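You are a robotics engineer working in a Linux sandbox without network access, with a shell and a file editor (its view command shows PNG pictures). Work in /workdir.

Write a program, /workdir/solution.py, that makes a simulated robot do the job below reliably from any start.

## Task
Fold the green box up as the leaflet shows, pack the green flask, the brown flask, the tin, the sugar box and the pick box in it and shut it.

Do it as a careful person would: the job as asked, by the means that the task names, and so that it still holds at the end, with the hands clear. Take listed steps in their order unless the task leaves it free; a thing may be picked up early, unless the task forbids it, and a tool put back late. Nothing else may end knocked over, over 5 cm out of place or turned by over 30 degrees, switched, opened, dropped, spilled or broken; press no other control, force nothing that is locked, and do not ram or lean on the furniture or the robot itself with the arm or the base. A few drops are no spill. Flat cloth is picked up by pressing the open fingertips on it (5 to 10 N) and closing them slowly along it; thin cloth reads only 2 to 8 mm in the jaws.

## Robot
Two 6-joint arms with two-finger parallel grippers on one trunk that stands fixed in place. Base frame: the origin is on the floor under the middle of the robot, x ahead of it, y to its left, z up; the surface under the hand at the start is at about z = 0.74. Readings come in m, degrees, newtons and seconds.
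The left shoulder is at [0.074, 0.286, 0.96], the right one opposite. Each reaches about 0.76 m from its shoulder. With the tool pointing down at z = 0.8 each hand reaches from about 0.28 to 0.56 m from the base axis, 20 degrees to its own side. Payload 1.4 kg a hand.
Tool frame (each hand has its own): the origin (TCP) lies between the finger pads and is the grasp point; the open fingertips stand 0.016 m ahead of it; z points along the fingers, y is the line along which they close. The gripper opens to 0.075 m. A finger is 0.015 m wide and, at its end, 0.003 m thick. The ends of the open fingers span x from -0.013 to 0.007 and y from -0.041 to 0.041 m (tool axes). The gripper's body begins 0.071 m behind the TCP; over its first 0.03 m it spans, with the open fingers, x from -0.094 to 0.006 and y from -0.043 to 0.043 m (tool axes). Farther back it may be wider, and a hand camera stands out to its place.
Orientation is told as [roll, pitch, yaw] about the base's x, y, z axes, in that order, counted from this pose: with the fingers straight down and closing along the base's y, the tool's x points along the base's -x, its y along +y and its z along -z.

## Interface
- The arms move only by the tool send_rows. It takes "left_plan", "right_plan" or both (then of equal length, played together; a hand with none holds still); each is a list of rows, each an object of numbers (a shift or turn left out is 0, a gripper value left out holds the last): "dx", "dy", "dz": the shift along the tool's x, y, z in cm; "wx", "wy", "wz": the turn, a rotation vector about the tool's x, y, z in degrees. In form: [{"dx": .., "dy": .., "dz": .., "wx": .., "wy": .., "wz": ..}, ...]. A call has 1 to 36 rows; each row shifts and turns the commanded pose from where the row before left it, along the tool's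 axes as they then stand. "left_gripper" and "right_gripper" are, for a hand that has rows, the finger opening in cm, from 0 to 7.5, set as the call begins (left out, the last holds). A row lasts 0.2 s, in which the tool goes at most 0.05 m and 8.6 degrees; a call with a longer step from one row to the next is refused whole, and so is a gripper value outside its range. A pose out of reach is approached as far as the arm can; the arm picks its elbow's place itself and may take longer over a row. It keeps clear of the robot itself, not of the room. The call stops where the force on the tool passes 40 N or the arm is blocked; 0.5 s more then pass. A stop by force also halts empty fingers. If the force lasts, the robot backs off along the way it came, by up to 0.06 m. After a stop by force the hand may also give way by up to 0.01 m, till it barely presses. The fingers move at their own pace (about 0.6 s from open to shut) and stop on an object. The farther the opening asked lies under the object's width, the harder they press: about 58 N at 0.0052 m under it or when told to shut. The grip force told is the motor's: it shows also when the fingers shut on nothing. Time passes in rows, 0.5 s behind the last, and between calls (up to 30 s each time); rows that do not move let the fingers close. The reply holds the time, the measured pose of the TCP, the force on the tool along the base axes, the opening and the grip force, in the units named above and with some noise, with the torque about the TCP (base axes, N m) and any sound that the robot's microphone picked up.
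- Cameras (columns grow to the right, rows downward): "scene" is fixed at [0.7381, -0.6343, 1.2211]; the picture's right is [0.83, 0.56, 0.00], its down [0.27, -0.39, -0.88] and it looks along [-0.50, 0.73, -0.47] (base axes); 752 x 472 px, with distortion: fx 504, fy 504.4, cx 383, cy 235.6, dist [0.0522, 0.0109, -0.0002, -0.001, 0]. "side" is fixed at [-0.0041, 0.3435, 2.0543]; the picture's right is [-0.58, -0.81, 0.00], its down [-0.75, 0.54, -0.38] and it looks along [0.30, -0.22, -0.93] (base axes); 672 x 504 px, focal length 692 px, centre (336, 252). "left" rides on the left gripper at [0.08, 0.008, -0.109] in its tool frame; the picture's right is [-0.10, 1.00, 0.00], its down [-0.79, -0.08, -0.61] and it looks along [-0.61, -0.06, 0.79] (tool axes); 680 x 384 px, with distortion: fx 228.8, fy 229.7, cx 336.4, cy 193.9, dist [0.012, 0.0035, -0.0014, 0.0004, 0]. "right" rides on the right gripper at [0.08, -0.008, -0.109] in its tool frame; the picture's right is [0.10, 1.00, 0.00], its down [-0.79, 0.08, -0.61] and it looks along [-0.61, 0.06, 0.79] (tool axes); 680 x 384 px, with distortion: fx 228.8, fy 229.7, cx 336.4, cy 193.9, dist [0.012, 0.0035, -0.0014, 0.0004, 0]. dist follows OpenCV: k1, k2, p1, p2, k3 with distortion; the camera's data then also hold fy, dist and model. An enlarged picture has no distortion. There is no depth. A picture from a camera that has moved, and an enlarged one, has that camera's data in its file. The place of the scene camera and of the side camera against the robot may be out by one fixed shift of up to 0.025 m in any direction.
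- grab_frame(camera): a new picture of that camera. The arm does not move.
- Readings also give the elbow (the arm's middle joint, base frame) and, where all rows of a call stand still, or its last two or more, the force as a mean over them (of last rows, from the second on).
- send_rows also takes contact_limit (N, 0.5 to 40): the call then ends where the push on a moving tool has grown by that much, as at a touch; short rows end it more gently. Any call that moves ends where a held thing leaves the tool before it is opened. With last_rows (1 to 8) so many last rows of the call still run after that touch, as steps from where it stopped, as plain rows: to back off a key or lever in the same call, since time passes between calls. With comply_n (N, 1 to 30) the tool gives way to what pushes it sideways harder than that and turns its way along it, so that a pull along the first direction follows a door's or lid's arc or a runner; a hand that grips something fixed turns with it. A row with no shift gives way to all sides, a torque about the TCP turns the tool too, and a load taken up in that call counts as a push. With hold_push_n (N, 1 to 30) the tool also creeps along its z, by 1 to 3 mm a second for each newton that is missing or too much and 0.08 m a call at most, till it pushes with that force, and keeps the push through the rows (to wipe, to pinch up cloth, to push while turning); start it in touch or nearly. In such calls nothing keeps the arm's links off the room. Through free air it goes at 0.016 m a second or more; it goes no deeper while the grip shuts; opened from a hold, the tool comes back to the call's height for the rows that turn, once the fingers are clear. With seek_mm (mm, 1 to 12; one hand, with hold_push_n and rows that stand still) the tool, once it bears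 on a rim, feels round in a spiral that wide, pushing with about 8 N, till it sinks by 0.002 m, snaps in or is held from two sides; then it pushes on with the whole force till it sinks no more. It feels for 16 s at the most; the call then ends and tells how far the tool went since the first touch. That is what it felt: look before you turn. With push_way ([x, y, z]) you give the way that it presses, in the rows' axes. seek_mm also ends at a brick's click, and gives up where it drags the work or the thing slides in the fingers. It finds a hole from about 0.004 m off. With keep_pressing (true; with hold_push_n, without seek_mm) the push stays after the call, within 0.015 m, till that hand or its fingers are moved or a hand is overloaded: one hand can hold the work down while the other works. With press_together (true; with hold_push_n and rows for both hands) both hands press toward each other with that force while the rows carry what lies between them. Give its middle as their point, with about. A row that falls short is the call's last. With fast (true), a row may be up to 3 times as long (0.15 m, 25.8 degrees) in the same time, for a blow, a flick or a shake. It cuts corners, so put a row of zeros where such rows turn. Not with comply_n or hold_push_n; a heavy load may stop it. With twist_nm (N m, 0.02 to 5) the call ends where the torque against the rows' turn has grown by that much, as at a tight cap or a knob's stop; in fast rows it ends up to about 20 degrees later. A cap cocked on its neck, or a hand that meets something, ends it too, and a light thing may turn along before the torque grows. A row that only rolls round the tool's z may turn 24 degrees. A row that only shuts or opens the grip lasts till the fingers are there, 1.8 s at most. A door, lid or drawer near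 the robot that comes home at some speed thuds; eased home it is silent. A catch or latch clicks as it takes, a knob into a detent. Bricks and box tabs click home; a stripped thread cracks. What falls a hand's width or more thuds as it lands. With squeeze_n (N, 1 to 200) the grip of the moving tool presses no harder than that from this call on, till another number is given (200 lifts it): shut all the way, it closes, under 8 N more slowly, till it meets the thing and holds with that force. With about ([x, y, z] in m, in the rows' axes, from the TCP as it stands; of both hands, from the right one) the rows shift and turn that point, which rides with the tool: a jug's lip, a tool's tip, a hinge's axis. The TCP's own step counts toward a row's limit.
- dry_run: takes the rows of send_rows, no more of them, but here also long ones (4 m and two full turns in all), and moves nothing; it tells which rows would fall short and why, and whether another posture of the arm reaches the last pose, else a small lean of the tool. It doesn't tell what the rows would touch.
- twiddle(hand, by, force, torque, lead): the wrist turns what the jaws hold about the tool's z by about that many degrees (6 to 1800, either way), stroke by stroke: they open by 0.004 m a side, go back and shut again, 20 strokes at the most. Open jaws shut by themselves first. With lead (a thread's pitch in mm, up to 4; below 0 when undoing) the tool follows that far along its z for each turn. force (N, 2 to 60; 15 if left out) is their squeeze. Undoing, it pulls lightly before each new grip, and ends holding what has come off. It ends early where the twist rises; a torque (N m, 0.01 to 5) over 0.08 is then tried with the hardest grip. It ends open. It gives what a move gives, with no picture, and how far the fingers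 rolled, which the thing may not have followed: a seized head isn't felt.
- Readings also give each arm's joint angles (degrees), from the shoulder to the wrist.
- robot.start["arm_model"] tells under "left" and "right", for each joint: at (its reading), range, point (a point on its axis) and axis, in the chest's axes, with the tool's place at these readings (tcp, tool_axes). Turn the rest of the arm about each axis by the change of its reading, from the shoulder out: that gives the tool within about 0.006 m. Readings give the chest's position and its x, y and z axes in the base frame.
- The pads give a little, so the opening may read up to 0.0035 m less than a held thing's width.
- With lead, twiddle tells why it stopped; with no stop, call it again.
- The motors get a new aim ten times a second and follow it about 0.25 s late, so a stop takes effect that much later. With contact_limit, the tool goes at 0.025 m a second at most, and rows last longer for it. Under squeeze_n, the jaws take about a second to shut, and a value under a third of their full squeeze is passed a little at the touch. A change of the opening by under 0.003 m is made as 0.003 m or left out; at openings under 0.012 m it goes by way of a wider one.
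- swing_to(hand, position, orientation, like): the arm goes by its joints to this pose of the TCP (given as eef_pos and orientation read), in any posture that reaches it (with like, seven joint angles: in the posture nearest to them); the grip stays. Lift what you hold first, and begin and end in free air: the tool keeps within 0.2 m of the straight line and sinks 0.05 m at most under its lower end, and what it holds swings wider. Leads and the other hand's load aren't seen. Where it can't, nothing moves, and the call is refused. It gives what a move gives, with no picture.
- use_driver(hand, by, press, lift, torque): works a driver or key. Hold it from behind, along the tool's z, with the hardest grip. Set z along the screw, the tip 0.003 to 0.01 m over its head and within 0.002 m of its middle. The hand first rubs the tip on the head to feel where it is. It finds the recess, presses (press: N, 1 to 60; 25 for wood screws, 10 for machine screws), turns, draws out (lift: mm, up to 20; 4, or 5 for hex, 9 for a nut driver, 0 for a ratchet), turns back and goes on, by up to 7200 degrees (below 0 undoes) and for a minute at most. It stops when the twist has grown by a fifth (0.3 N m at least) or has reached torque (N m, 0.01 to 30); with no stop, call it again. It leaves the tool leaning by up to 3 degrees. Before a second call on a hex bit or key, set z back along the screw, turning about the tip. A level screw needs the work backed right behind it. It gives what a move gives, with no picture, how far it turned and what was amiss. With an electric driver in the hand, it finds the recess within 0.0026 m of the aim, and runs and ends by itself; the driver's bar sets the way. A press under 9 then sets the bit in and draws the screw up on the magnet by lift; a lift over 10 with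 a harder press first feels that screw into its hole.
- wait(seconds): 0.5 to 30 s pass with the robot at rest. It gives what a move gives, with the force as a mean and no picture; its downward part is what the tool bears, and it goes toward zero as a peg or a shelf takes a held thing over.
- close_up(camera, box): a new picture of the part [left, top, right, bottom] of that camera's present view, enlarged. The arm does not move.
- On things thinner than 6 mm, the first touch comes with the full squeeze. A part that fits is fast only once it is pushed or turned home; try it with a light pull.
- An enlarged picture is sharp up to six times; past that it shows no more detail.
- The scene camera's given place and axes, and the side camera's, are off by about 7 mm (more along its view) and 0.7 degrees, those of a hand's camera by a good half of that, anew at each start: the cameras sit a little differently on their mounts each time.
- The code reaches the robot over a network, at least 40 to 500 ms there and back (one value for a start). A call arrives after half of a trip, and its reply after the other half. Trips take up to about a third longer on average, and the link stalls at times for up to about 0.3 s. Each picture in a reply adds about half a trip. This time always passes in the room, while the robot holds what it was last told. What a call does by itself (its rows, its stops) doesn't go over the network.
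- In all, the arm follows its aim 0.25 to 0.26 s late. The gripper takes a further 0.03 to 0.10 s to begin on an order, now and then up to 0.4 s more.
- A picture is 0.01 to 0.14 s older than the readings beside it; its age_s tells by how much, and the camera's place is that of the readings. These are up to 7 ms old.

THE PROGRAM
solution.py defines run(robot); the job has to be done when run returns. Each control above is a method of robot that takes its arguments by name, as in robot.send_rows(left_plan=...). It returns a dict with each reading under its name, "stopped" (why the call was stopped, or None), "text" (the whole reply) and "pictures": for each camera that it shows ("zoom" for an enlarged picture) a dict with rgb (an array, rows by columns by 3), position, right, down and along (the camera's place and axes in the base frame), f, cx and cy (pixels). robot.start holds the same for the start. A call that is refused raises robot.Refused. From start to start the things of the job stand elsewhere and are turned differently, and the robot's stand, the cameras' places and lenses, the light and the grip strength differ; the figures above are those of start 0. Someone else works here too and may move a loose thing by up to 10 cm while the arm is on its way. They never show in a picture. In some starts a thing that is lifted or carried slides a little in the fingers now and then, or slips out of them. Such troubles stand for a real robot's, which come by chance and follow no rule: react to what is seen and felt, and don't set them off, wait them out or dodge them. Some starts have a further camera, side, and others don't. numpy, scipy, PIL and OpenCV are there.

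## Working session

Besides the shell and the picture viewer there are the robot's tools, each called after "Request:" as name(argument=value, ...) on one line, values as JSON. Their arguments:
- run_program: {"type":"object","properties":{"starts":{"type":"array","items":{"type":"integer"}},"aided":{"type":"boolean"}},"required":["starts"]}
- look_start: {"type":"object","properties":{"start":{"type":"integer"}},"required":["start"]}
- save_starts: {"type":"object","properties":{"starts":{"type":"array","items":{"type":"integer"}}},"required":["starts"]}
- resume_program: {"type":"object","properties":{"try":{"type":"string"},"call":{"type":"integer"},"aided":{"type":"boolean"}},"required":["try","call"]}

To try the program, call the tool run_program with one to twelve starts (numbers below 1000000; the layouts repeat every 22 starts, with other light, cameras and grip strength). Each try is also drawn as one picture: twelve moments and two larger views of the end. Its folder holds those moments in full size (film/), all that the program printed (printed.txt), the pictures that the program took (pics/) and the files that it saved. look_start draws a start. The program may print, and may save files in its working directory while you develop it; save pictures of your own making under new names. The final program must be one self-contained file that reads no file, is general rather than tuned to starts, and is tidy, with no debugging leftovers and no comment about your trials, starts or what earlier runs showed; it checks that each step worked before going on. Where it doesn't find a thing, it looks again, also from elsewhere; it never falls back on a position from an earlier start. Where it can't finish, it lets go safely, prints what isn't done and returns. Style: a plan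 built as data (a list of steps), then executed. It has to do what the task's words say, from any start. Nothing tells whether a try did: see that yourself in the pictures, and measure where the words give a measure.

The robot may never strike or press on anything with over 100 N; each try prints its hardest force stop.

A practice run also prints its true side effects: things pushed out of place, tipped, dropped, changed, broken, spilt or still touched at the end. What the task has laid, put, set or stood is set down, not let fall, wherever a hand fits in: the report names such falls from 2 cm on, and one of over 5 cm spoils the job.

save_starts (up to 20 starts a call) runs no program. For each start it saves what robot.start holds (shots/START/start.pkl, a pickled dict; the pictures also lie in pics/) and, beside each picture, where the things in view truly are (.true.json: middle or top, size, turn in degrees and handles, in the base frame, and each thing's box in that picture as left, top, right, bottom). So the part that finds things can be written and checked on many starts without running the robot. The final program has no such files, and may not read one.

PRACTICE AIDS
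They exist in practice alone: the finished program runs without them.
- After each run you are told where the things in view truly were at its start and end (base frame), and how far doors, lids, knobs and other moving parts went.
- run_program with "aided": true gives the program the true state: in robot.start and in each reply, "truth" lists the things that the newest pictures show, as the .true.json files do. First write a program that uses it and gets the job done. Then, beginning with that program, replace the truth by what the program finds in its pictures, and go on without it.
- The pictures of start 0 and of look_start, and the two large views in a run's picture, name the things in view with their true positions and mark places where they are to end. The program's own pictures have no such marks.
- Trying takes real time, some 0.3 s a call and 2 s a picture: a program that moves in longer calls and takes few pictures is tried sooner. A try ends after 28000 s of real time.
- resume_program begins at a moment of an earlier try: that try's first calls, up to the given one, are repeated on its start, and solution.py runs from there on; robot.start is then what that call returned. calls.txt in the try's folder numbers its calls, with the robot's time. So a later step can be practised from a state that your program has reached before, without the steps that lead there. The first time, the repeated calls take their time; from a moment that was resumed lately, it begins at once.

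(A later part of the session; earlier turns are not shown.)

```bash
cd /workdir; cat src/e_hands.py src/f_bench.py
```

```text
# ---------------------------------------------------------------- moving the hands

# A stretch of a hand's path: the pose at its end (None to stay), the force that the fingers are to exert
# there, the speed, whether the joints take the shortest way, the rows of rest after it, and where the force bears.
Way = namedtuple("Way", "pose force speed free rest at", defaults=(None, np.zeros(3), .1, False, 0, TIP))


class Hands:
    """Moves the hands along true poses, making up for the friction and the give of the joints."""

    def __init__(self, robot):
        self.robot, self.reply, self.clicks, self.carried = robot, robot.start, 0, None
        self.arm = {h: Arm(h) for h in HANDS}
        self.sent, self.aim, self.lead, self.load = {}, {}, {}, {}
        for h in HANDS:
            self.resync(h)

    def resync(self, h):
        self.sent[h], self.aim[h] = read_pose(self.reply, h), self.joints(h)
        self.lead[h], self.load[h] = np.zeros(6), np.r_[0, 0, 0, TIP]

    def joints(self, h):
        return ik(h, read_pose(self.reply, h))[0]

    def now(self, h):
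        return self.arm[h].true_pose(self.joints(h))

    def goal(self, h):
        return self.arm[h].true_pose(self.aim[h])

    def width(self, h):
        return self.reply[h + "_gripper_width"]

    def felt(self, h):
        """The force that the fingers exert, as the give of the joints tells it."""
        q = self.joints(h)
        T, points, axes = chain(h, q)
        trail, sag = friction(h, q, self.load[h])
        give = ik(h, self.sent[h])[0] - q - self.lead[h] * trail + sag
        yielding = np.degrees(np.cross(axes, apply(T, self.load[h][3:]) - points) / STIFFNESS[:, None])
        return np.linalg.lstsq(yielding / trail[:, None], give / trail, rcond=None)[0]

    def command(self, h, q, load, rate=0):
        """The pose to ask for so that the joints come to q under that load."""
        trail, sag = friction(h, q, load)
        q = q + self.lead[h] * trail - sag + strain(h, q, load) + LATER * rate
        return fk(h, np.clip(q, LIMITS[:, 0] + .3, LIMITS[:, 1] - .3))

    def track(self, h, ways):
        """The joint angles and the load for each row along the ways."""
        rows, last = [(self.aim[h], self.load[h])], self.goal(h)
        for way in ways:
            to, (q0, load0) = last if way.pose is None else way.pose, rows[-1]
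            if way.free:
                q1, margin = self.arm[h].joints_for(to)
                count = int(np.abs((q1 - q0) / [4, 4, 5, 6, 6, 8]).max()) + 1
                part = [(q, margin) for q in np.linspace(q0, q1, count + 1)[1:]]
            else:
                distance, angle = apart(last, to)
                count = int(max(distance / way.speed, angle / 35, np.linalg.norm(way.force - load0[:3]) / 35) / .2) + 1
                part = [self.arm[h].joints_for(blend(last, to, (k + 1) / count)) for k in range(count)]
            if min(margin for _, margin in part) < -4:
                raise Trouble(f"the {h} hand does not reach so far")
            rows += [(q, load0 + (np.r_[way.force, way.at] - load0) * (k + 1) / count) for k, (q, _) in enumerate(part)]
            rows += rows[-1:] * way.rest
            last = to
        return rows[1:]

    def go(self, ways, widths=None, **options):
        """Moves each hand along its list of ways, both at once, and sets the given openings."""
        tracks = {h: self.track(h, ways[h]) for h in ways}
        count = max(map(len, tracks.values()))
        poses = {h: [] for h in tracks}
        for h, rows in tracks.items():
            rows = rows + rows[-1:] * (count + 1 - len(rows))
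            for (q, load), (after, _) in zip(rows, rows[1:]):
                self.lead[h] = np.clip(self.lead[h] + 6 * (q - self.aim[h]), -1, 1)
                self.aim[h], self.load[h] = q, load
                poses[h].append(self.command(h, q, load, (after - q) / .2))
        options.update({h + "_gripper": float(np.clip(w * 100, 0, 7.5)) for h, w in (widths or {}).items()})
        self.send(poses, options)

    def send(self, poses, options):
        rows, last = [], self.sent
        for row in zip(*poses.values()):
            row = dict(zip(poses, row))
            count = int(max(max(np.divide(apart(last[h], row[h]), (.048, 8.4))) for h in row)) + 1
            rows += [{h: blend(last[h], row[h], (k + 1) / count) for h in row} for k in range(count)]
            last = row
        for first in range(0, len(rows), 36):
            part = rows[first:first + 36]
            steps = {h: [inv(a[h]) @ b[h] for a, b in zip([self.sent] + part, part)] for h in poses}
            reply = self.robot.send_rows(**options, **{h + "_plan": [
                dict(zip(("dx", "dy", "dz", "wx", "wy", "wz"), map(float, [*D[:3, 3] * 100, *rotvec(D[:3, :3])])))
                for D in steps[h]] for h in steps})
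            self.sent = {**self.sent, **part[-1]}
            self.take(reply)
            stop = self.reply["stopped"]
            if stop and "left the tool" in stop and not self.carried:
                done = first + int(re.search(r"row (\d+)", stop).group(1)) - 1
                rest = {h: [row.get(h, self.sent[h]) for row in rows[done:]] for h in HANDS}
                self.sent = {h: read_pose(self.reply, h) for h in HANDS}
                return self.send({h: [blend(self.sent[h], rest[h][0], t) for t in (.3, .6)] + rest[h] for h in HANDS}, options)
            why = stop or next((line for line in self.reply["text"].splitlines() if "out of reach" in line), None)
            if why:
                for h in HANDS if stop else poses:
                    self.resync(h)
                raise Trouble(why)

    def take(self, reply):
        self.reply = reply
        self.clicks += str(reply.get("heard")).count("click")

    def anchor(self, h):
        """Sets the robot's own aim, which a stop may have shifted, to the pose last sent."""
        T = self.sent[h]
        orientation = Rotation.from_matrix(T[:3, :3] @ DOWN).as_euler("xyz", degrees=True)
        self.take(self.robot.swing_to(hand=h, position=T[:3, 3].tolist(), orientation=orientation.tolist(),
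                                      like=list(self.reply[h + "_joint angles"])))

    def dwell(self, seconds):
        self.take(self.robot.wait(seconds=seconds))

    def settle(self, h):
        """Works off what the friction has left of the way."""
        if apart(self.now(h), self.goal(h))[0] > .03:
            self.resync(h)
            self.anchor(h)
            raise Trouble(f"the {h} hand is held up")
        for _ in range(2):
            if apart(self.now(h), self.goal(h))[0] > .0025:
                short = self.aim[h] - self.joints(h)
                more = self.lead[h] + short / friction(h, self.aim[h], self.load[h])[0]
                turned = np.where(short * self.lead[h] > 0, more, np.sign(short) * .75)
                self.lead[h] = np.where(np.abs(short) < .1, self.lead[h], turned)
                self.send({h: [self.command(h, self.aim[h], self.load[h])] * 2}, {})

    def eased(self, h, T):
        """T, leaning about the fingertips toward the shoulder as far as the arm needs."""
        tip = apply(T, TIP)
        for lean in range(0, 60, 2):
            leaning = tip_pose(rot(np.cross(tip - foot(h), UP), lean) @ T[:3, :3], tip)
            q = self.arm[h].joints_for(leaning)[0]
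            if q[2] > 38 and q[3] < 84:
                break
        return leaning

    def over(self, h, T, height):
        """The ways up from where the hand is, across at that height over the table, and down to T."""
        def high(T):
            return self.eased(h, shifted(T, UP * max(0, TABLE + height - apply(T, TIP)[2])))
        return [Way(), Way(high(self.goal(h))), Way(high(T), free=True), Way(T, speed=.08)]


# ---------------------------------------------------------------- finding and shifting the box

FLOOR = TABLE + THICK / 2
PARKING = {"left": tip_pose(attitude(200), (.3, .47, .94)), "right": tip_pose(attitude(180), (.33, -.3, .95))}
VIEWS = {"whole": tip_pose(attitude(180), (-.07, -.03, .21)), "walls": tip_pose(attitude(90), (0, .03, .21)),
         "wings": tip_pose(attitude(90, 0, 10), (0, -.1, .2)), "flap": tip_pose(attitude(90, 0, 15), (0, -.2, .2))}
# Views to calibrate from: the fingertips' place in the box's frame, and the hand's spin, sideways lean and outward tilt.
FIRST_LESSONS = {"left": [(-.06, .05, .12, 0, 0, 15), (0, -.05, .1, 60, 0, 10)]}
LESSONS = {"left": [(-.06, .05, .12, 0, 0, 15), (.1, -.02, .1, 85, 0, 10), (-.1, -.05, .1, 85, 0, 10),
                    (0, -.1, .1, -75, 20, 10), (.1, -.2, .1, 0, -25, 35), (0, .03, .2, -90, 0, 0)],
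           "right": [(-.08, -.3, .14, 0, 0, 25), (-.03, -.25, .1, 70, 0, 30), (0, -.2, .1, -70, 15, 35),
                     (0, -.15, .1, 0, -20, 45)]}
FRONT_GRIP = tip_pose(attitude(180, -15), (0, .0783, .026))
LID_BRACE = (-.02, -.26), (180, -10, -15)
BODY = .234       # the least x that a hand may be sent to


class Bench(Hands):
    """Knows where the box stands and how it is folded, and shifts it to where the hands reach it well."""

    def __init__(self, robot):
        super().__init__(robot)
        self.B, self.angles, self.locked = None, dict(FLAT), False
        self.room, self.body, self.braced, self.packed = None, BODY, {}, {}

    def sight(self, camera, goods_hide=False):
        picture = self.robot.grab_frame(camera=camera)["pictures"][camera]
        C = self.now(camera) @ self.arm[camera].mount() if camera in HANDS else camera_pose(picture)
        hiding = [apply(self.now(h), piece) for h in HANDS for piece in hand_hulls(self.width(h))]
        hiding += [apply(self.B @ X, GOODS[name].hull) for name, X in self.packed.items() if goods_hide]
        if self.carried:
            h, name, X = self.carried
            hiding.append(apply(self.now(h) @ X, GOODS[name].hull))
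        return Sight(picture, C, hiding)

    def clearance(self):
        """The height at which a hand passes over the box."""
        F = frames(np.eye(4), self.angles)
        return .03 + max(.02, *(apply(F[name], panel.outline)[:, 2].max() for name, panel in PANELS.items()))

    def placed(self, ways):
        return [way._replace(pose=None if way.pose is None else self.B @ way.pose, force=self.B[:3, :3] @ way.force)
                for way in ways]

    def work(self, h, *ways, width=None, **options):
        """Moves a hand along ways that are given in the box's frame."""
        self.go({h: self.placed(ways)}, None if width is None else {h: width}, **options)

    def travel(self, h, T, width=None, height=None):
        """Brings a hand over the box to a pose; the opening changes only once the fingers are clear."""
        self.braced.pop(h, None)
        height = height or self.clearance()
        ways = self.over(h, T, height)
        if width is None:
            return self.go({h: ways})
        if abs(width - self.width(h)) > .003 and apply(self.goal(h), TIP)[2] < TABLE + height - .02:
            self.go({h: ways[:2]})
            ways = ways[2:]
        self.go({h: ways}, {h: width}, squeeze_n=200)

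    def park(self, h):
        if apart(self.goal(h), PARKING[h])[0] > .02:
            self.travel(h, self.eased(h, PARKING[h]), height=self.B is None and .1)

    def look(self, h, changed=(), search=False):
        """Takes the box's place and the changed folds from a hand's picture; tells whether it shows the box so."""
        sight = self.sight(h, goods_hide=True)
        spread = {name: 15 if name in changed else 3 if abs(angle) > 5 else 1 for name, angle in self.angles.items()}

        def fitted(place, angles=self.angles):
            fit = sight.fit(sight.C, place, angles, spread)
            if not changed:
                return fit
            folds = sight.refold(fit.camera, fit.place, fit.angles, changed)
            return max(fit, sight.fit(sight.C, fit.place, folds, spread, (5, 3, 3)), key=lambda f: f.merit)

        fits = [fitted(self.B)]
        if "lid" in changed:
            fits.append(fitted(self.B, {**self.angles, **{name: SET * self.angles[name] for name in changed}}))
        if search and max(fit.share for fit in fits) < .7:
            fits += map(fitted, sight.search(self.B, self.angles)[:4])
        fit = max(fits, key=lambda f: f.merit)
        if fit.sound:
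            self.B = fit.place
            self.angles.update({name: fit.angles[name] for name in changed if fit.doubt[name] < 6 and -9 < fit.angles[name] < 112})
        return fit.sound

    def survey(self, view="whole", *changed):
        """Looks the box over with the left hand, from elsewhere too if need be."""
        for view in (view, "walls" if view == "whole" else "whole"):
            self.travel("left", self.eased("left", self.B @ VIEWS[view]), 0)
            if self.look("left", changed, search=True):
                return
        raise Trouble("the box is not to be seen")

    def approach(self, h, T, width=None, height=None):
        """Brings a hand to a pose in the box's frame, and sees from there that the box has not been moved."""
        before = self.B
        self.travel(h, self.B @ T, width, height)
        if not self.look(h) or apart(before, self.B)[0] > .02:
            self.park(h)
            self.survey()
            if apart(before, self.B)[0] > .02:
                raise Trouble("the box has been moved")
            self.park("left")
            self.travel(h, self.B @ T, width)
        self.work(h, Way(T, speed=.03))
        self.settle(h)

    def brace(self, h, at, lean):
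        """Holds the card down on the table with shut fingers."""
        if self.braced.get(h) != (at, lean):
            T = self.eased(h, self.B @ tip_pose(attitude(*lean), (*at, THICK / 2)))
            self.travel(h, shifted(T, .012 * UP), 0)
            self.go({h: [Way(T, speed=.03), Way(force=-20 * UP, rest=1)]})
            self.braced[h] = at, lean

    def find_flat(self):
        """Finds the flat blank roughly, with whichever camera shows it."""
        for camera in ("scene", "left", "side", "right"):
            if camera in self.robot.start["pictures"]:
                sight = self.sight(camera)
                seen_from = find_blank(sight)
                if seen_from is not None:
                    B = sight.C @ inv(seen_from)
                    return planar(B[0, 3], B[1, 3], FLOOR, yaw_of(B))
        raise Trouble("the blank is not to be seen")

    def learn(self, h, T):
        self.travel(h, self.eased(h, T), 0, .09)
        sight = self.sight(h)
        seen_from = find_blank(sight, self.B)
        if seen_from is None and not self.arm[h].seen:
            seen_from = find_blank(sight)
        if seen_from is not None:
            if h == "left" and not self.arm[h].seen:
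                self.B = shifted(self.B, (sight.C - self.B @ seen_from)[:3, 3] * [1, 1, 0])
            self.arm[h].learn(self.joints(h), self.B @ seen_from)

    def calibrate(self, lessons):
        """Learns where the hands truly are from their views of the flat blank."""
        self.arm["left"].seen = []
        self.learn("left", self.B @ VIEWS["whole"])
        for h, views in lessons.items():
            for *place, spin, lean, tilt in views:
                tip = apply(self.B, place)
                out = unit((tip - foot(h)) * [1, 1, 0])
                self.learn(h, tip_pose(rot(np.cross(out, UP), tilt) @ rot(out, lean) @ rot(UP, spin) @ tool(-UP, -out), tip))
            if len(self.arm[h].seen) < min(len(views), 4):
                raise Trouble(f"the {h} hand's camera does not show the blank")
            if "right" in lessons:
                self.park(h)
        before = self.B
        self.survey()
        if apart(before, self.B)[0] > .006:
            raise Trouble("the blank has been moved")

    def set_up(self):
        """Finds the blank, draws it in front of the left arm and calibrates both arms on it."""
        self.arm = {h: Arm(h) for h in HANDS}
        self.B = self.find_flat()
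        self.calibrate(FIRST_LESSONS)
        if self.room is None:
            near = min(apply(self.B, panel.outline)[:, 0].min() for panel in PANELS.values())
            self.room = near, self.B[0, 3] + .215
        self.station("far")
        self.calibrate(LESSONS)

    def station(self, side, y=.35, yaw=0):
        """Shifts the box so that the left hand can work on its far side, its near side or its middle."""
        arm, (table_edge, leaflet) = self.arm["left"], self.room
        far = min(foot("left")[0] + arm.x[6] / 1000 + .513, leaflet) - .16
        q = arm.joints_for(tip_pose(rot((0, 1, 0), -4) @ attitude(270), (.28, y, TABLE)))[0]
        sent = self.command("left", q, np.r_[5, 0, -20, TIP])[0, 3]
        near, least = max(.28 + self.body - sent + .128, table_edge + .16), max(.37, table_edge + .1)
        low, high = {"far": (min(least, far - .03), far), "near": (near, max(near + .03, .45)),
                     "middle": (min(least, far - .01), far + .02)}[side]
        for _ in range(8):
            askew = (yaw_of(self.B) - yaw + 180) % 360 - 180
            if low <= self.B[0, 3] <= high and abs(self.B[1, 3] - y) < .018 and abs(askew) <= (3 if self.locked else 14):
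                return
            if abs(askew) > 14 and not self.locked and abs(self.B[1, 3] - y) < .05:
                self.brace("right", *LID_BRACE)
                self.drag(self.B @ hinged(UP, -np.clip(askew, -18, 18), np.array([*LID_BRACE[0], 0])))
                self.park("right")
            else:
                self.park("right")
                to = planar(np.clip(self.B[0, 3], low + .015, high - .015), y, FLOOR, yaw)
                (self.slide if self.locked else self.drag)(to)
            self.survey()
        raise Trouble("the box does not come to its place")

    def drag(self, to):
        """Draws the blank over the table with the fingertips pressed on its base."""
        T, down = tip_pose(attitude(180), (0, 0, THICK / 2)), -20 * UP
        self.approach("left", shifted(T, .02 * UP), .075)
        pull = down + 10 * unit((to - self.B)[:3, 3])
        self.work("left", Way(T, speed=.03), Way(force=down, rest=1))
        self.go({"left": [Way(force=pull), Way(to @ T, pull, .06, rest=1), Way(force=down), Way(),
                          Way(shifted(to @ T, .03 * UP))]})
        self.B = blend(self.B, to, .9)

    def grip_front(self):
        self.approach("left", shifted(FRONT_GRIP, .045 * UP), .035)
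        self.work("left", Way(FRONT_GRIP, speed=.05))
        self.work("left", Way(rest=5), width=0, squeeze_n=30)
        if not .004 < self.width("left") < .016:
            raise Trouble("the front wall is not between the fingers")

    def carry_front(self, to):
        shares = np.linspace(0, 1, int(apart(self.B, to)[1] / 15) + 2)[1:]
        self.go({"left": [Way(blend(self.B, to, t) @ FRONT_GRIP, -2 * UP, .06) for t in shares] + [Way(force=-2 * UP)]})
        self.B = to

    def release_front(self):
        self.work("left", Way(rest=2), Way(shifted(FRONT_GRIP, .06 * UP)), width=.035, squeeze_n=200)

    def slide(self, to):
        """Slides the folded tray over the table by its front wall."""
        self.grip_front()
        self.carry_front(to)
        self.release_front()
```

```bash
cd /workdir; cat src/g_folding.py
```

```text
# ---------------------------------------------------------------- folding

# How a panel is folded: the box's station and the view that shows the fold; the hand, its place along the crease
# and its attitude; where and how the other hand braces; the angle to bend it to at first and at most,
# and the force that this takes; and the angle that it should spring back to.
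Fold = namedtuple("Fold", "station view hand along attitude brace peak most need rest")
FOLDS = {
    "far": Fold("far", "walls", "left", -.02, (270,), ((-.03, -.19), (330, -7, -14)), 147, 151, 3.5, 87),
    "near": Fold("near", "walls", "left", -.02, (270,), ((0, -.19), (180, -21, -21)), 147, 151, 3.5, 87),
    "top": Fold("middle", "whole", "left", -.025, (180,), LID_BRACE, 136, 150, 3.5, 72),
    "front": Fold("middle", "whole", "left", -.02, (180,), LID_BRACE, 92, 92, 3.5, 90),
    "far wing": Fold("far", "wings", "left", -.215, (270,), ((-.07, -.31), (330, -10, -15)), 146, 158, 5, 86),
    "near wing": Fold("near", "wings", "left", -.228, (255,), ((.07, -.31), (225, -15, -25)), 146, 158, 5, 86),
    "flap": Fold("middle", "flap", "right", -.02, (180, -15, -10), ((0, 0), (180, 0, 5)), 116, 130, 5, 66)}
LENGTHS = {"top": .0572, "front": .057}       # with what hangs on them
LOCKED = {"far": 89, "near": 89, "far front ear": 90, "near front ear": 90, "front": 90, "top": 85, "inner": 94}
HEM = np.array([-.015, .0785, .055])          # where the fingers take the double wall, and its height
LIFTED = 8                                    # the angle from which a finger gets behind a panel
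EARS_STOP = 138                               # where a side's ears meet the flat walls


class Folder(Bench):
    """Folds the blank. The card springs back, so each crease is bent past its angle and held there."""

    def crease(self, name, along, **angles):
        crease = Crease(frames(np.eye(4), {**self.angles, **angles}), name, along)
        crease.length = LENGTHS.get(name, crease.length)
        return crease

    def greatest(self, at, angles):
        """The first of the angles at which the left hand reaches the pose, else the last."""
        return next((a for a in angles if self.arm["left"].joints_for(self.B @ at(a))[1] > 1), angles[-1])

    def pinch(self, name, slide=.008):
        """Takes the flat panel between its edge and its crease and rolls it up a little."""
        fold = FOLDS[name]
        crease, R = self.crease(name, fold.along), attitude(fold.attitude[0])
        side, width = np.sign(R[:, 1] @ crease.flat), crease.length + .009
        press = -20 * UP - (7 if "right" in self.braced else 4.5) * crease.flat

        def bearing(inner):
            return 0, -side * inner * width / 2, TIP[2]

        def outside(gap, z=0):
            tip = crease.at + crease.flat * (crease.length + gap) + UP * (z - THICK / 2)
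            return tip_pose(rot(crease.axis, -6) @ R, tip, side * width / 2)

        def rolled(angle, z=0):
            tip = crease.at - crease.flat * .009 + UP * (z + THICK / 2)
            return tip_pose(rot(crease.axis, angle) @ R, tip, -side * width / 2)

        def rolling(angle, rest=0):
            return Way(rolled(angle), press, rest=rest, at=bearing(np.interp(angle, (-4, -1), (.4, 1))))

        self.approach("left", outside(slide, .02), width)
        peak = self.greatest(lambda angle: rolled(angle, .01), range(42, 27, -2))
        self.work("left", Way(outside(slide), speed=.03), Way(force=-4 * UP, at=bearing(-1)),
                  Way(outside(-.001), -4 * (UP + crease.flat), .03, rest=1, at=bearing(-1)))
        self.work("left", Way(rolled(-4), press, at=bearing(.4)))
        self.work("left", Way(force=press, rest=3, at=bearing(.4)), width=crease.length - .006, squeeze_n=11)
        self.work("left", *map(rolling, range(-3, 5)))
        self.work("left", *map(rolling, (6, 9, *np.linspace(12, peak, 10))), rolling(peak, 8),
                  Way(force=press / 3, at=bearing(1)), width=crease.length - .02, squeeze_n=13)
        self.work("left", Way(at=bearing(1)), Way(rolled(peak, .01)), Way(rolled(peak / 2, .03)), Way(rolled(0, .04)),
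                  width=.075, squeeze_n=200)
        self.angles[name] = 12

    def lift_edge(self, name, slide=.008):
        """Pinches a panel up until a finger can get behind it."""
        fold = FOLDS[name]
        self.station(fold.station)
        for _ in range(3):
            if self.angles[name] >= LIFTED:
                return
            self.brace("right", *fold.brace) if fold.hand == "left" else self.park("right")
            self.angles[name] = 0
            self.pinch(name, slide)
            self.survey(fold.view, name)
        if self.angles[name] < LIFTED:
            raise Trouble(f"the {name} panel slips from the fingers")

    def sweep(self, name, peak, stay=False):
        """Pushes a raised panel round its crease with the inside of one finger; tells how far it was bent."""
        fold = FOLDS[name]
        h, crease, R = fold.hand, self.crease(name, fold.along), attitude(*fold.attitude)
        start, need, length = self.angles[name], fold.need, crease.length
        finger = 0, np.sign(R[:, 1] @ crease.flat) * .0375, TIP[2]
        clear, first_depth = (.015, .004) if stay else (.009, min(.013, length * np.sin(np.radians(start))))

        def at(angle, gap=0):
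            if angle < 89:
                depth = np.interp(angle, (50, 89), (first_depth, .013)) if stay else first_depth
                tip = crease.at + crease.out(angle) * length + crease.flat * (gap + .001) - UP * depth
            else:
                tip = crease.at + crease.out(angle) * (length - .012) - crease.inward(angle) * (THICK / 2 + gap)
            return tip_pose(R, tip, finger[1])

        def pushing(angle, speed=.05):
            force = crease.inward(angle) * need * min(1, .2 + (angle - start) / 50)
            return Way(at(angle), force - crease.out(angle) * np.interp(angle, (45, 80), (3.5, 2 * stay)), speed, at=finger)

        def reached():
            tip = apply(inv(self.B) @ self.now(h), finger) - crease.at
            return np.degrees(np.arctan2(tip @ UP, tip @ crease.flat) + THICK / 2 / (length - .012))

        self.approach(h, shifted(at(start, clear), .015 * UP), .075)
        ways, last = [Way(at(start, clear), speed=.04), pushing(start, .03)], start
        stiff = name in ("far", "near")
        for end in (peak,) if stay else (100, 120, min(peak, EARS_STOP)) if stiff else np.linspace(100, peak, 3):
            self.work(h, *ways, *map(pushing, np.linspace(last, end, int(abs(end - last) / 15) + 2)[1:]))
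            ways, last, need = [], end, np.clip(self.B[:3, :3] @ crease.inward(end) @ self.felt(h), 1, 8)
        if stay:
            return reached()
        way = crease.inward(163 if stiff else peak)
        for force in (8, 16, 21, 25, 28, 31, 33) if stiff else need + np.arange(4):
            self.work(h, Way(at(peak), way * force, .03, rest=3, at=finger),
                      Way(at(peak - 3 * stiff), way * min(force, 8), .03, rest=1, at=finger))
            if reached() > peak - 2:
                break
        self.dwell(8)
        peak = reached()
        back = [Way(at(a, .002), crease.inward(a) * need * (a - 90) / (last - 90), .06, at=finger)
                for a in np.linspace(last, 90, 4)[1:]]
        self.work(h, *back, Way(at(90, .015)), Way(shifted(at(90, .015), .04 * UP)))
        self.angles[name] = SET * peak
        return peak

    def fold(self, name):
        """Folds a panel up, and bends it farther as long as it springs back too much."""
        fold = FOLDS[name]
        other, peak = "right" if fold.hand == "left" else "left", fold.peak
        for _ in range(3):
            if self.angles[name] > fold.rest - 4:
                break
            self.lift_edge(name)
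            self.brace(other, *fold.brace)
            reached = self.sweep(name, peak)
            if other == "left":
                self.park("right")
            self.survey(fold.view, name)
            if self.angles[name] > fold.rest - 20:
                peak = np.clip(reached + (fold.rest - self.angles[name]) / SET, fold.peak - 10, fold.most)

    def turn_ear(self, name, peak=150):
        """Takes an ear between the fingers and turns it in about its crease."""
        side = name.split()[0]
        s = 1 if side == "far" else -1
        crease, start = self.crease(name, s * .1424, **{side: 90}), self.angles[name]

        def at(angle, z=0):
            tip = crease.at + crease.out(angle) * (.039 + s * .003) + UP * z
            return tip_pose(tool(-UP, s * crease.out(max(angle, 0))), tip)

        self.approach("left", at(start, .03), .035)
        self.work("left", Way(at(start), speed=.05))
        self.work("left", Way(), width=.004)
        self.work("left", *(Way(at(angle)) for angle in np.linspace(start, peak, 12)[1:]))
        self.dwell(5)
        self.work("left", *(Way(at(angle)) for angle in np.linspace(peak, 86, 6)[1:]))
        self.work("left", Way(), Way(at(86, .04)), width=.016)
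        self.angles[name] = SET * peak

    def press_ear(self, name, peak=161):
        """Presses a turned ear on toward its side wall with the shut fingers."""
        side = name.split()[0]
        s = 1 if side == "far" else -1
        crease, start = self.crease(name, s * .1454, **{side: 89}), min(self.angles[name], 83)

        def at(angle, gap=0, z=0, push=0):
            tip = crease.at + crease.out(angle) * (.034 + s * .004) - crease.inward(angle) * (.008 + gap) + UP * z
            return Way(tip_pose(tool(-UP, s * crease.out(angle)), tip), crease.inward(angle) * push)

        self.approach("left", at(start, .009, .025).pose, 0)
        self.work("left", at(start, .009), at(start),
                  *(at(a, push=np.interp(a, (start, peak), (.5, 1.5))) for a in np.linspace(start, peak, 8)[1:]))
        self.dwell(5)
        self.work("left", *map(at, np.linspace(peak, 85, 5)[1:]), at(85, .005), at(85, .005, .035))
        self.angles[name] = SET * peak

    def square_ear(self, name):
        """Turns an ear in, or presses it on if it has been turned before."""
        self.station("middle")
        self.brace("right", *LID_BRACE)
        (self.turn_ear if self.angles[name] < 65 else self.press_ear)(name)
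        self.survey("walls", name, name.split()[0])

    def fold_ear(self, name):
        """Turns an ear in until it stays nearly square."""
        for _ in range(3):
            if self.angles[name] < 78:
                self.square_ear(name)

    def crease_top(self, lean=32):
        """Slides a finger under the inner wall, clamps it with the strip and rolls both round the wall's top crease."""
        root = PANELS["top"].at + (-.025, 0, 0)

        def under(away, width, z=0, push=0, down=0, rest=0, lean=lean):
            T = tip_pose(rot((1, 0, 0), -lean) @ attitude(180), root + (0, away, z), width / 2)
            return Way(T, np.array([0, -push, -down]), .04, rest=rest, at=(0, width / 2, TIP[2]))

        def rolled(angle, down=8, width=.003, z=0, away=.002, rest=0):
            T = tip_pose(rot((1, 0, 0), angle) @ attitude(180), root + (0, away, THICK / 2 + z), -width / 2)
            return Way(T, -down * UP, .03, rest=rest, at=(0, -width / 2, TIP[2]))

        def fingertip():
            return apply(inv(self.B) @ self.now("left"), (0, self.width("left") / 2, TIP[2])) - root

        self.lift_edge("top")
        self.brace("right", *LID_BRACE)
        first = self.greatest(lambda angle: under(.066, .03, .02, lean=angle + 2).pose, range(lean, 15, -2))
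        entry = under(.066, .03, .02, lean=first)
        self.approach("left", entry.pose, .03)
        self.work("left", under(.066, .03, .001, lean=first), under(.049, .03, 0, 2, 3, lean=first))
        for push in (3, 4.5, 6):      # the edge clings to the pad until it has been carried up steeply
            self.work("left", under(.042, .03, .02, push, lean=first), under(.033, .03, .029, push, lean=first),
                      under(.019, .03, .032, push, rest=1), under(.014, .03, .004, push, 1, 1))
            if fingertip()[1] < .02:
                self.work("left", under(.026, .03, .008, rest=1), under(.015, .03, .002, .5, 2, 1))
                break
        for push in (1, 3, 5, 7, 9):
            if fingertip()[1] < .028:
                self.work("left", under(.008, .014, .002, push, 2, 2), width=.014)
            if fingertip()[1] < .0095 + .0003 * push:
                self.work("left", rolled(-lean, rest=5), width=0, squeeze_n=45)
                break
        if not .0008 < self.width("left") < .0105 or fingertip()[2] > .005:
            self.work("left", Way(rest=3), entry, width=.03, squeeze_n=200)
            raise Trouble("the fingers do not get hold of the strip")
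        self.work("left", *map(rolled, np.linspace(-lean, 28, 16)[1:]))
        self.dwell(6)
        self.work("left", rolled(14, 2), rolled(0, 0, .024, .004), width=.024, squeeze_n=200)
        self.work("left", Way(rest=1), rolled(0, 0, .024, .075, .02)._replace(speed=.08))
        self.angles.update(top=55, inner=10)
        self.survey("whole", "top")

    def roll_front(self):
        """Raises the front wall and rolls the inner wall over the ears, till the fingers stand astride both."""
        def at(roll, width, z, push=0, down=0, finger=1):
            T = tip_pose(rot((1, 0, 0), -roll) @ attitude(180), (HEM[0], .0832, z), width / 2)
            return Way(T, np.array([0, -push, -down]), .04, at=(0, finger * width / 2, TIP[2]))

        self.lift_edge("front", max(.02, .008 + LENGTHS["top"] * np.cos(np.radians(self.angles["top"] - 12))))
        self.brace("right", *LID_BRACE)
        self.sweep("front", 92, stay=True)
        roll = self.greatest(lambda angle: at(angle, .038, .044).pose, range(45, 34, -2))
        self.work("left", at(roll, .075, .046, 6.5, 2.5), at(roll, .075, .046, 6.5, 2.5))
        for width in (.062, .05, .038):
            self.work("left", at(roll, width, .046, 6, 2), width=width)
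            if self.width("left") > width + .003 or self.reply["left_gripper_force"] > 9:
                self.work("left", at(roll, .075, .046, 4), Way(shifted(at(25, .075, .046).pose, (0, .04, .01))), width=.075)
                raise Trouble("the inner wall is caught between the fingers")
        self.work("left", at(20, .038, .044, 4, 2), at(0, .038, .042, 1, 4), at(0, .038, .032, 0, 4),
                  at(0, .038, .002, 0, 4, -1))
        if apply(self.now("left"), TIP)[2] > FLOOR + .016:
            raise Trouble("the inner wall does not go down")
        for width in (.03, .022):
            self.work("left", at(0, width, .002, 0, 1, -1), width=width)

    def lock_front(self):
        """Squeezes the double wall shut, draws its tabs into their slots and presses them home from above."""
        def astride(lean=0, z=.003, down=1, rest=0):
            T = hinged((1, 0, 0), lean, HEM / (1, 1, 2)) @ tip_pose(attitude(180), (*HEM[:2], z))
            return Way(T, -down * UP, .06, rest=rest)

        if self.angles["front"] < 80:
            self.roll_front()
        else:
            self.brace("right", *LID_BRACE)
            self.approach("left", astride(z=.075).pose, .03)
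            self.work("left", astride())
        for squeeze in (25, 45):
            self.work("left", astride(rest=7), width=0, squeeze_n=squeeze)
            if self.width("left") < .012:
                break
        else:
            raise Trouble("the double wall does not shut")
        self.work("left", *(astride(lean, down=10, rest=1) for lean in (0, 4, 8, 11)))
        self.work("left", Way(force=-4 * UP, rest=1), astride(4), astride(z=.075), width=.03, squeeze_n=200)
        self.angles.update(LOCKED)
        self.survey("whole", "front")
        if self.angles["front"] < 80:
            self.angles.update(top=65, inner=45)
            raise Trouble("the front wall has sprung open")
        T = tip_pose(attitude(90), HEM + (.015, -.002, .002))
        self.approach("left", shifted(T, .018 * UP), .075)
        self.work("left", Way(T, speed=.03), Way(force=-11 * UP, rest=1), Way(force=-21 * UP, rest=3), Way(),
                  Way(shifted(T, .025 * UP)))
        if not self.clicks:
            raise Trouble("the tabs have not clicked home")
        self.angles.update(LOCKED)
        self.locked = True

    def fold_back(self, peak=72):
        """Tips the tray by its front wall over toward the lid, which stays on the table."""
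        def tipped(B, angle):
            return B @ planar(0, .0011 * angle, 0) @ hinged((1, 0, 0), angle, PANELS["back"].at) @ FRONT_GRIP

        self.station("middle")
        self.park("right")
        self.grip_front()
        self.go({"left": [Way(tipped(self.B, angle), -2 * UP) for angle in (10, 20, 30, 45, 60, peak)]})
        self.dwell(6)
        to = planar(self.B[0, 3], .31, FLOOR)
        self.go({"left": [Way(tipped(blend(to, self.B, a / peak), a)) for a in np.linspace(peak, 0, 6)[1:]]})
        self.B, self.angles["back"] = to, 26
        self.release_front()
        self.survey("whole", "back")

    @staticmethod
    def behind_lid(back, lid, radius=.133, gap=0):
        """The right hand's pose with its shut fingers behind the lid, at a distance from the lid's crease."""
        def out(angle):
            return np.array([0, -np.cos(np.radians(angle)), np.sin(np.radians(angle))])

        edge, slope = PANELS["back"].at + .053 * out(back) + .1529 * out(back + lid), max(back + lid, 60)
        tip = edge - (.1529 - radius) * out(slope) + (.0045 + gap) * out(slope - 90)
        return tip_pose(attitude(180, -25, -47), tip + (-.03, 0, 0))

    def raise_lid(self, peak=25):
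        """Holds the tray and pushes the back wall upright and the lid a little over."""
        back, lid = self.angles["back"], self.angles["lid"]
        self.grip_front()
        self.carry_front(planar(self.B[0, 3], .3, FLOOR))
        self.travel("right", self.B @ self.behind_lid(back, lid, gap=.025), 0)
        self.work("right", *(Way(self.behind_lid(a, lid), speed=.08) for a in np.linspace(back, 90, 6)),
                  *(Way(self.behind_lid(90, a), speed=.08) for a in np.linspace(lid, peak, 3)[1:]))
        self.dwell(6)
        self.work("right", *(Way(self.behind_lid(a, peak * (a - 45) / 45)) for a in np.linspace(90, 45, 5)[1:]),
                  Way(self.behind_lid(45, 0, gap=.03)))
        self.angles.update(back=43, lid=7)
        self.park("right")
        self.release_front()
        self.survey("whole", "back", "lid")
```

```bash
cd /workdir; awk '/STEP 24/,0' runs/100_start23/trace.txt | cut -c1-170 | head -70
```

```text
627 run STEP 24 shut the lid
628 approach L -0 105 63 e -0 2 -2 F -0 -1 -1 w0/44 box 2 -2 -0   
629 approach LOOK n114 s0.85 c0.97 k1 B 405 276 1 box -1 3 -0  
630 approach L 1 105 63 e 1 2 -2 F -0 -0 -0 w0/44 box -1 3 -0   
631 settle L 0 103 65 e 0 0 0 F -0 -0 -0 w0/44 box -1 3 -0   
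632 tuck_flap L 2 90 27 e 2 3 2 F 0 -1 -1 w0/45 box -1 3 -0   
633 tuck_flap R -31 -234 122 e -1 -1 -1 F 0 -0 2 w0/45 box -1 3 -0   
634 tuck_flap R -24 -11 126 e 6 5 14 F -0 -0 -1 w0/46 box -1 5 -1 lid=44 back=91  
635 tuck_flap L 1 112 111 e 1 -0 1 F 0 0 0 w0/45 box -2 5 -1 lid=64  
636 tuck_flap L 2 67 90 e 2 0 0 F -0 -3 -1 w0/44 box -2 3 -1 flap=93 lid=73 NBE=93 back=86  
637 tuck_flap L 2 59 92 e 2 -5 3 F -0 -3 -1 w0/44 box -2 -5 -2 flap=84 lid=77 NBE=90  
638 tuck_flap L 2 67 74 e 2 -4 21 F -1 -6 -8 w0/45 box -2 -7 -2 flap=76  
639 tuck_flap R -23 -3 67 e 7 -9 -5 F -1 2 -5 w0/46 box -2 -8 -2 flap=49 lid=87  
640 tuck_flap L -0 110 123 e -0 -0 3 F 0 -0 -0 w0/44 box -2 -8 -2 flap=47 lid=85 back=90  
641 shut_lid R -22 5 64 e 8 -3 6 F -1 1 -5 w0/45 box -2 -8 -2 flap=40  
642 shut_lid R -22 6 63 e 8 -3 6 F -1 0 -4 w0/45 box -2 -8 -2 flap=37  
643 shut_lid R -27 6 120 e 3 -3 3 F -1 -1 1 w0/46 box -2 -8 -3 flap=57 lid=65 back=84  
644 park R -91 -575 214 e -2 -1 5 F -0 0 -3 w0/45 box -2 -8 -2 lid=51  
645 shut_lid R -92 -576 214 e -3 -2 5 F -0 1 -3 w0/45 box -2 -8 -2   
646 survey L -67 -31 212 e 3 -1 2 F -0 0 -2 w0/45 box -2 -8 -2 back=51  
647 survey LOOK n210 s0.78 c0.85 k4 back:55~1.9/51 lid:47~2.0/51 B 406 267 -1 box -2 1 0  
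648 back_off L -66 -24 212 e 3 0 2 F -0 0 -1 w20/0 box -2 1 0   
649 park L -111 201 199 e -1 0 1 F 0 0 -1 w20/0 box -2 1 0   
650 anchor L -110 202 198 e 0 1 -0 F 0 -0 0 w20/0 box -2 1 0   
651 back_off R -68 -570 213 e -4 -2 5 F 0 1 -3 w20/0 box -2 1 0   
652 anchor R -68 -570 213 e -4 -2 5 F -0 1 -3 w20/0 box -2 1 0   
653 survey L -107 204 221 e 2 3 -1 F -0 -0 0 w20/0 box -2 1 0   
654 survey L -70 -31 211 e -0 -1 1 F 0 0 -1 w0/46 box -2 1 0   
655 survey LOOK n200 s0.78 c0.84 k4 back:58~1.8/51 lid:44~1.9/51 B 404 266 -1 box -1 2 0  
656 approach L -0 104 63 e -0 1 -2 F 0 -0 0 w0/45 box -1 2 0   
657 approach LOOK n72 s0.59 c0.98 k1 B 400 266 -1 box 3 3 0  FBE=89
658 approach L 3 105 63 e 3 2 -2 F -0 -0 -0 w0/46 box 3 3 0   
659 settle L -0 103 68 e -0 -0 3 F 0 -0 -0 w0/45 box 3 3 0   
660 settle L 1 104 67 e 1 1 2 F -0 -0 -0 w0/46 box 3 3 0   
661 tuck_flap L -1 89 25 e -1 2 -0 F 0 -0 0 w0/45 box 3 3 0   
662 tuck_flap R -33 -128 98 e -3 1 -2 F -1 -2 2 w0/46 box 3 3 0   
663 tuck_flap R -28 -18 114 e 2 -3 1 F 0 2 -1 w0/45 box 4 5 -1 lid=59  
664 tuck_flap L 1 111 112 e 1 -1 2 F 0 1 1 w0/45 box 4 5 -1 lid=74 back=86  
665 tuck_flap L 3 66 84 e 3 -2 -1 F -0 -2 0 w0/45 box 3 -1 -1 flap=84 lid=77  
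666 tuck_flap L 4 62 87 e 4 -3 3 F -1 -4 -1 w0/45 box 3 -4 -1   
667 tuck_flap L 6 72 62 e 6 2 8 F -1 -6 -3 w0/46 box 3 -4 -1 flap=91 lid=72  
668 tuck_flap R -28 -3 82 e 2 -10 10 F 2 6 -9 w0/45 box 3 -4 -1   
669 tuck_flap R -27 -4 81 e 3 -10 9 F 2 6 -12 w0/46 box 3 -3 -1   
670 tuck_flap R -27 -4 80 e 3 -11 8 F 2 7 -15 w0/45 box 3 -3 -1   
671 tuck_flap L 2 110 121 e 2 -0 1 F -0 0 1 w0/46 box 8 6 -4 NBE=99 back=91  
672 shut_lid R -20 14 82 e 10 6 24 F 1 3 -8 w0/46 box 10 12 -5 flap=88 NBE=96  
673 shut_lid R -20 15 82 e 10 6 24 F 0 3 -8 w0/45 box 11 13 -5   
674 shut_lid R -26 9 126 e 4 1 8 F -0 1 -1 w0/46 box 10 13 -5 flap=71 lid=60 NBE=90  
675 park R -60 -566 211 e -2 1 3 F -0 -0 -1 w0/46 box 11 13 -5   
676 shut_lid R -61 -566 211 e -3 1 3 F 0 -0 -1 w0/45 box 11 13 -5   
677 survey L -67 -31 211 e 3 -1 1 F -0 0 -1 w0/45 box 11 13 -5 lid=52 back=51  
678 survey LOOK n231 s0.93 c0.81 k4 back:50~1.7/51 lid:131~8.4/52 B 411 277 -6 box 0 1 -0  
679 back_off L -76 -48 210 e 1 -0 0 F -0 0 0 w20/0 box 0 1 -0   
680 park L -128 182 201 e 2 0 2 F -0 -0 -2 w20/0 box 0 1 -0   
681 anchor L -127 183 201 e 3 1 2 F -0 -0 -2 w20/0 box 0 1 -0   
682 back_off R -30 -582 211 e -5 0 3 F 0 -0 -1 w20/0 box 0 1 -0   
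683 anchor R -30 -582 211 e -5 -0 3 F 0 0 -1 w20/0 box 0 1 -0   
684 survey L -69 -30 212 e 1 -0 2 F -0 -0 -1 w0/45 box 0 1 -0   
685 survey LOOK n223 s0.83 c0.85 k4 back:56~1.7/51 lid:47~1.8/52 B 412 277 -5 box -1 2 -0  
686 approach L 0 78 71 e 0 -0 0 F -0 -0 0 w35/0 box -1 2 -0   
687 approach LOOK n86 s0.69 c0.96 k1 B 407 281 -5 box 5 -3 -1  
688 approach L 2 79 71 e 2 1 0 F 0 -0 -1 w35/0 box 5 -3 -1   
689 grip_front L -0 78 28 e -0 -1 2 F 0 0 -0 w35/0 box 5 -3 -1   
690 grip_front L 1 77 27 e 1 -1 1 F -0 0 0 w9/29 box 5 -2 -1   
691 carry_front L -2 77 28 e 4 0 2 F -0 -0 -2 w9/28 box 6 -1 2   
692 release_front L 6 79 90 e 6 0 4 F -0 -0 -1 w35/0 box 4 -1 -3   
693 survey L 5 78 226 e 5 -0 4 F -0 0 -2 w35/0 box 4 -1 -3   
694 survey L -72 -30 212 e -2 0 2 F 0 0 -1 w0/45 box 4 -1 -3   
695 survey LOOK n235 s0.80 c0.86 k1 B 413 279 -2 box 0 1 -1  
696 approach L 0 104 63 e 0 1 -2 F -0 -0 0 w0/45 box 0 1 -1   
```

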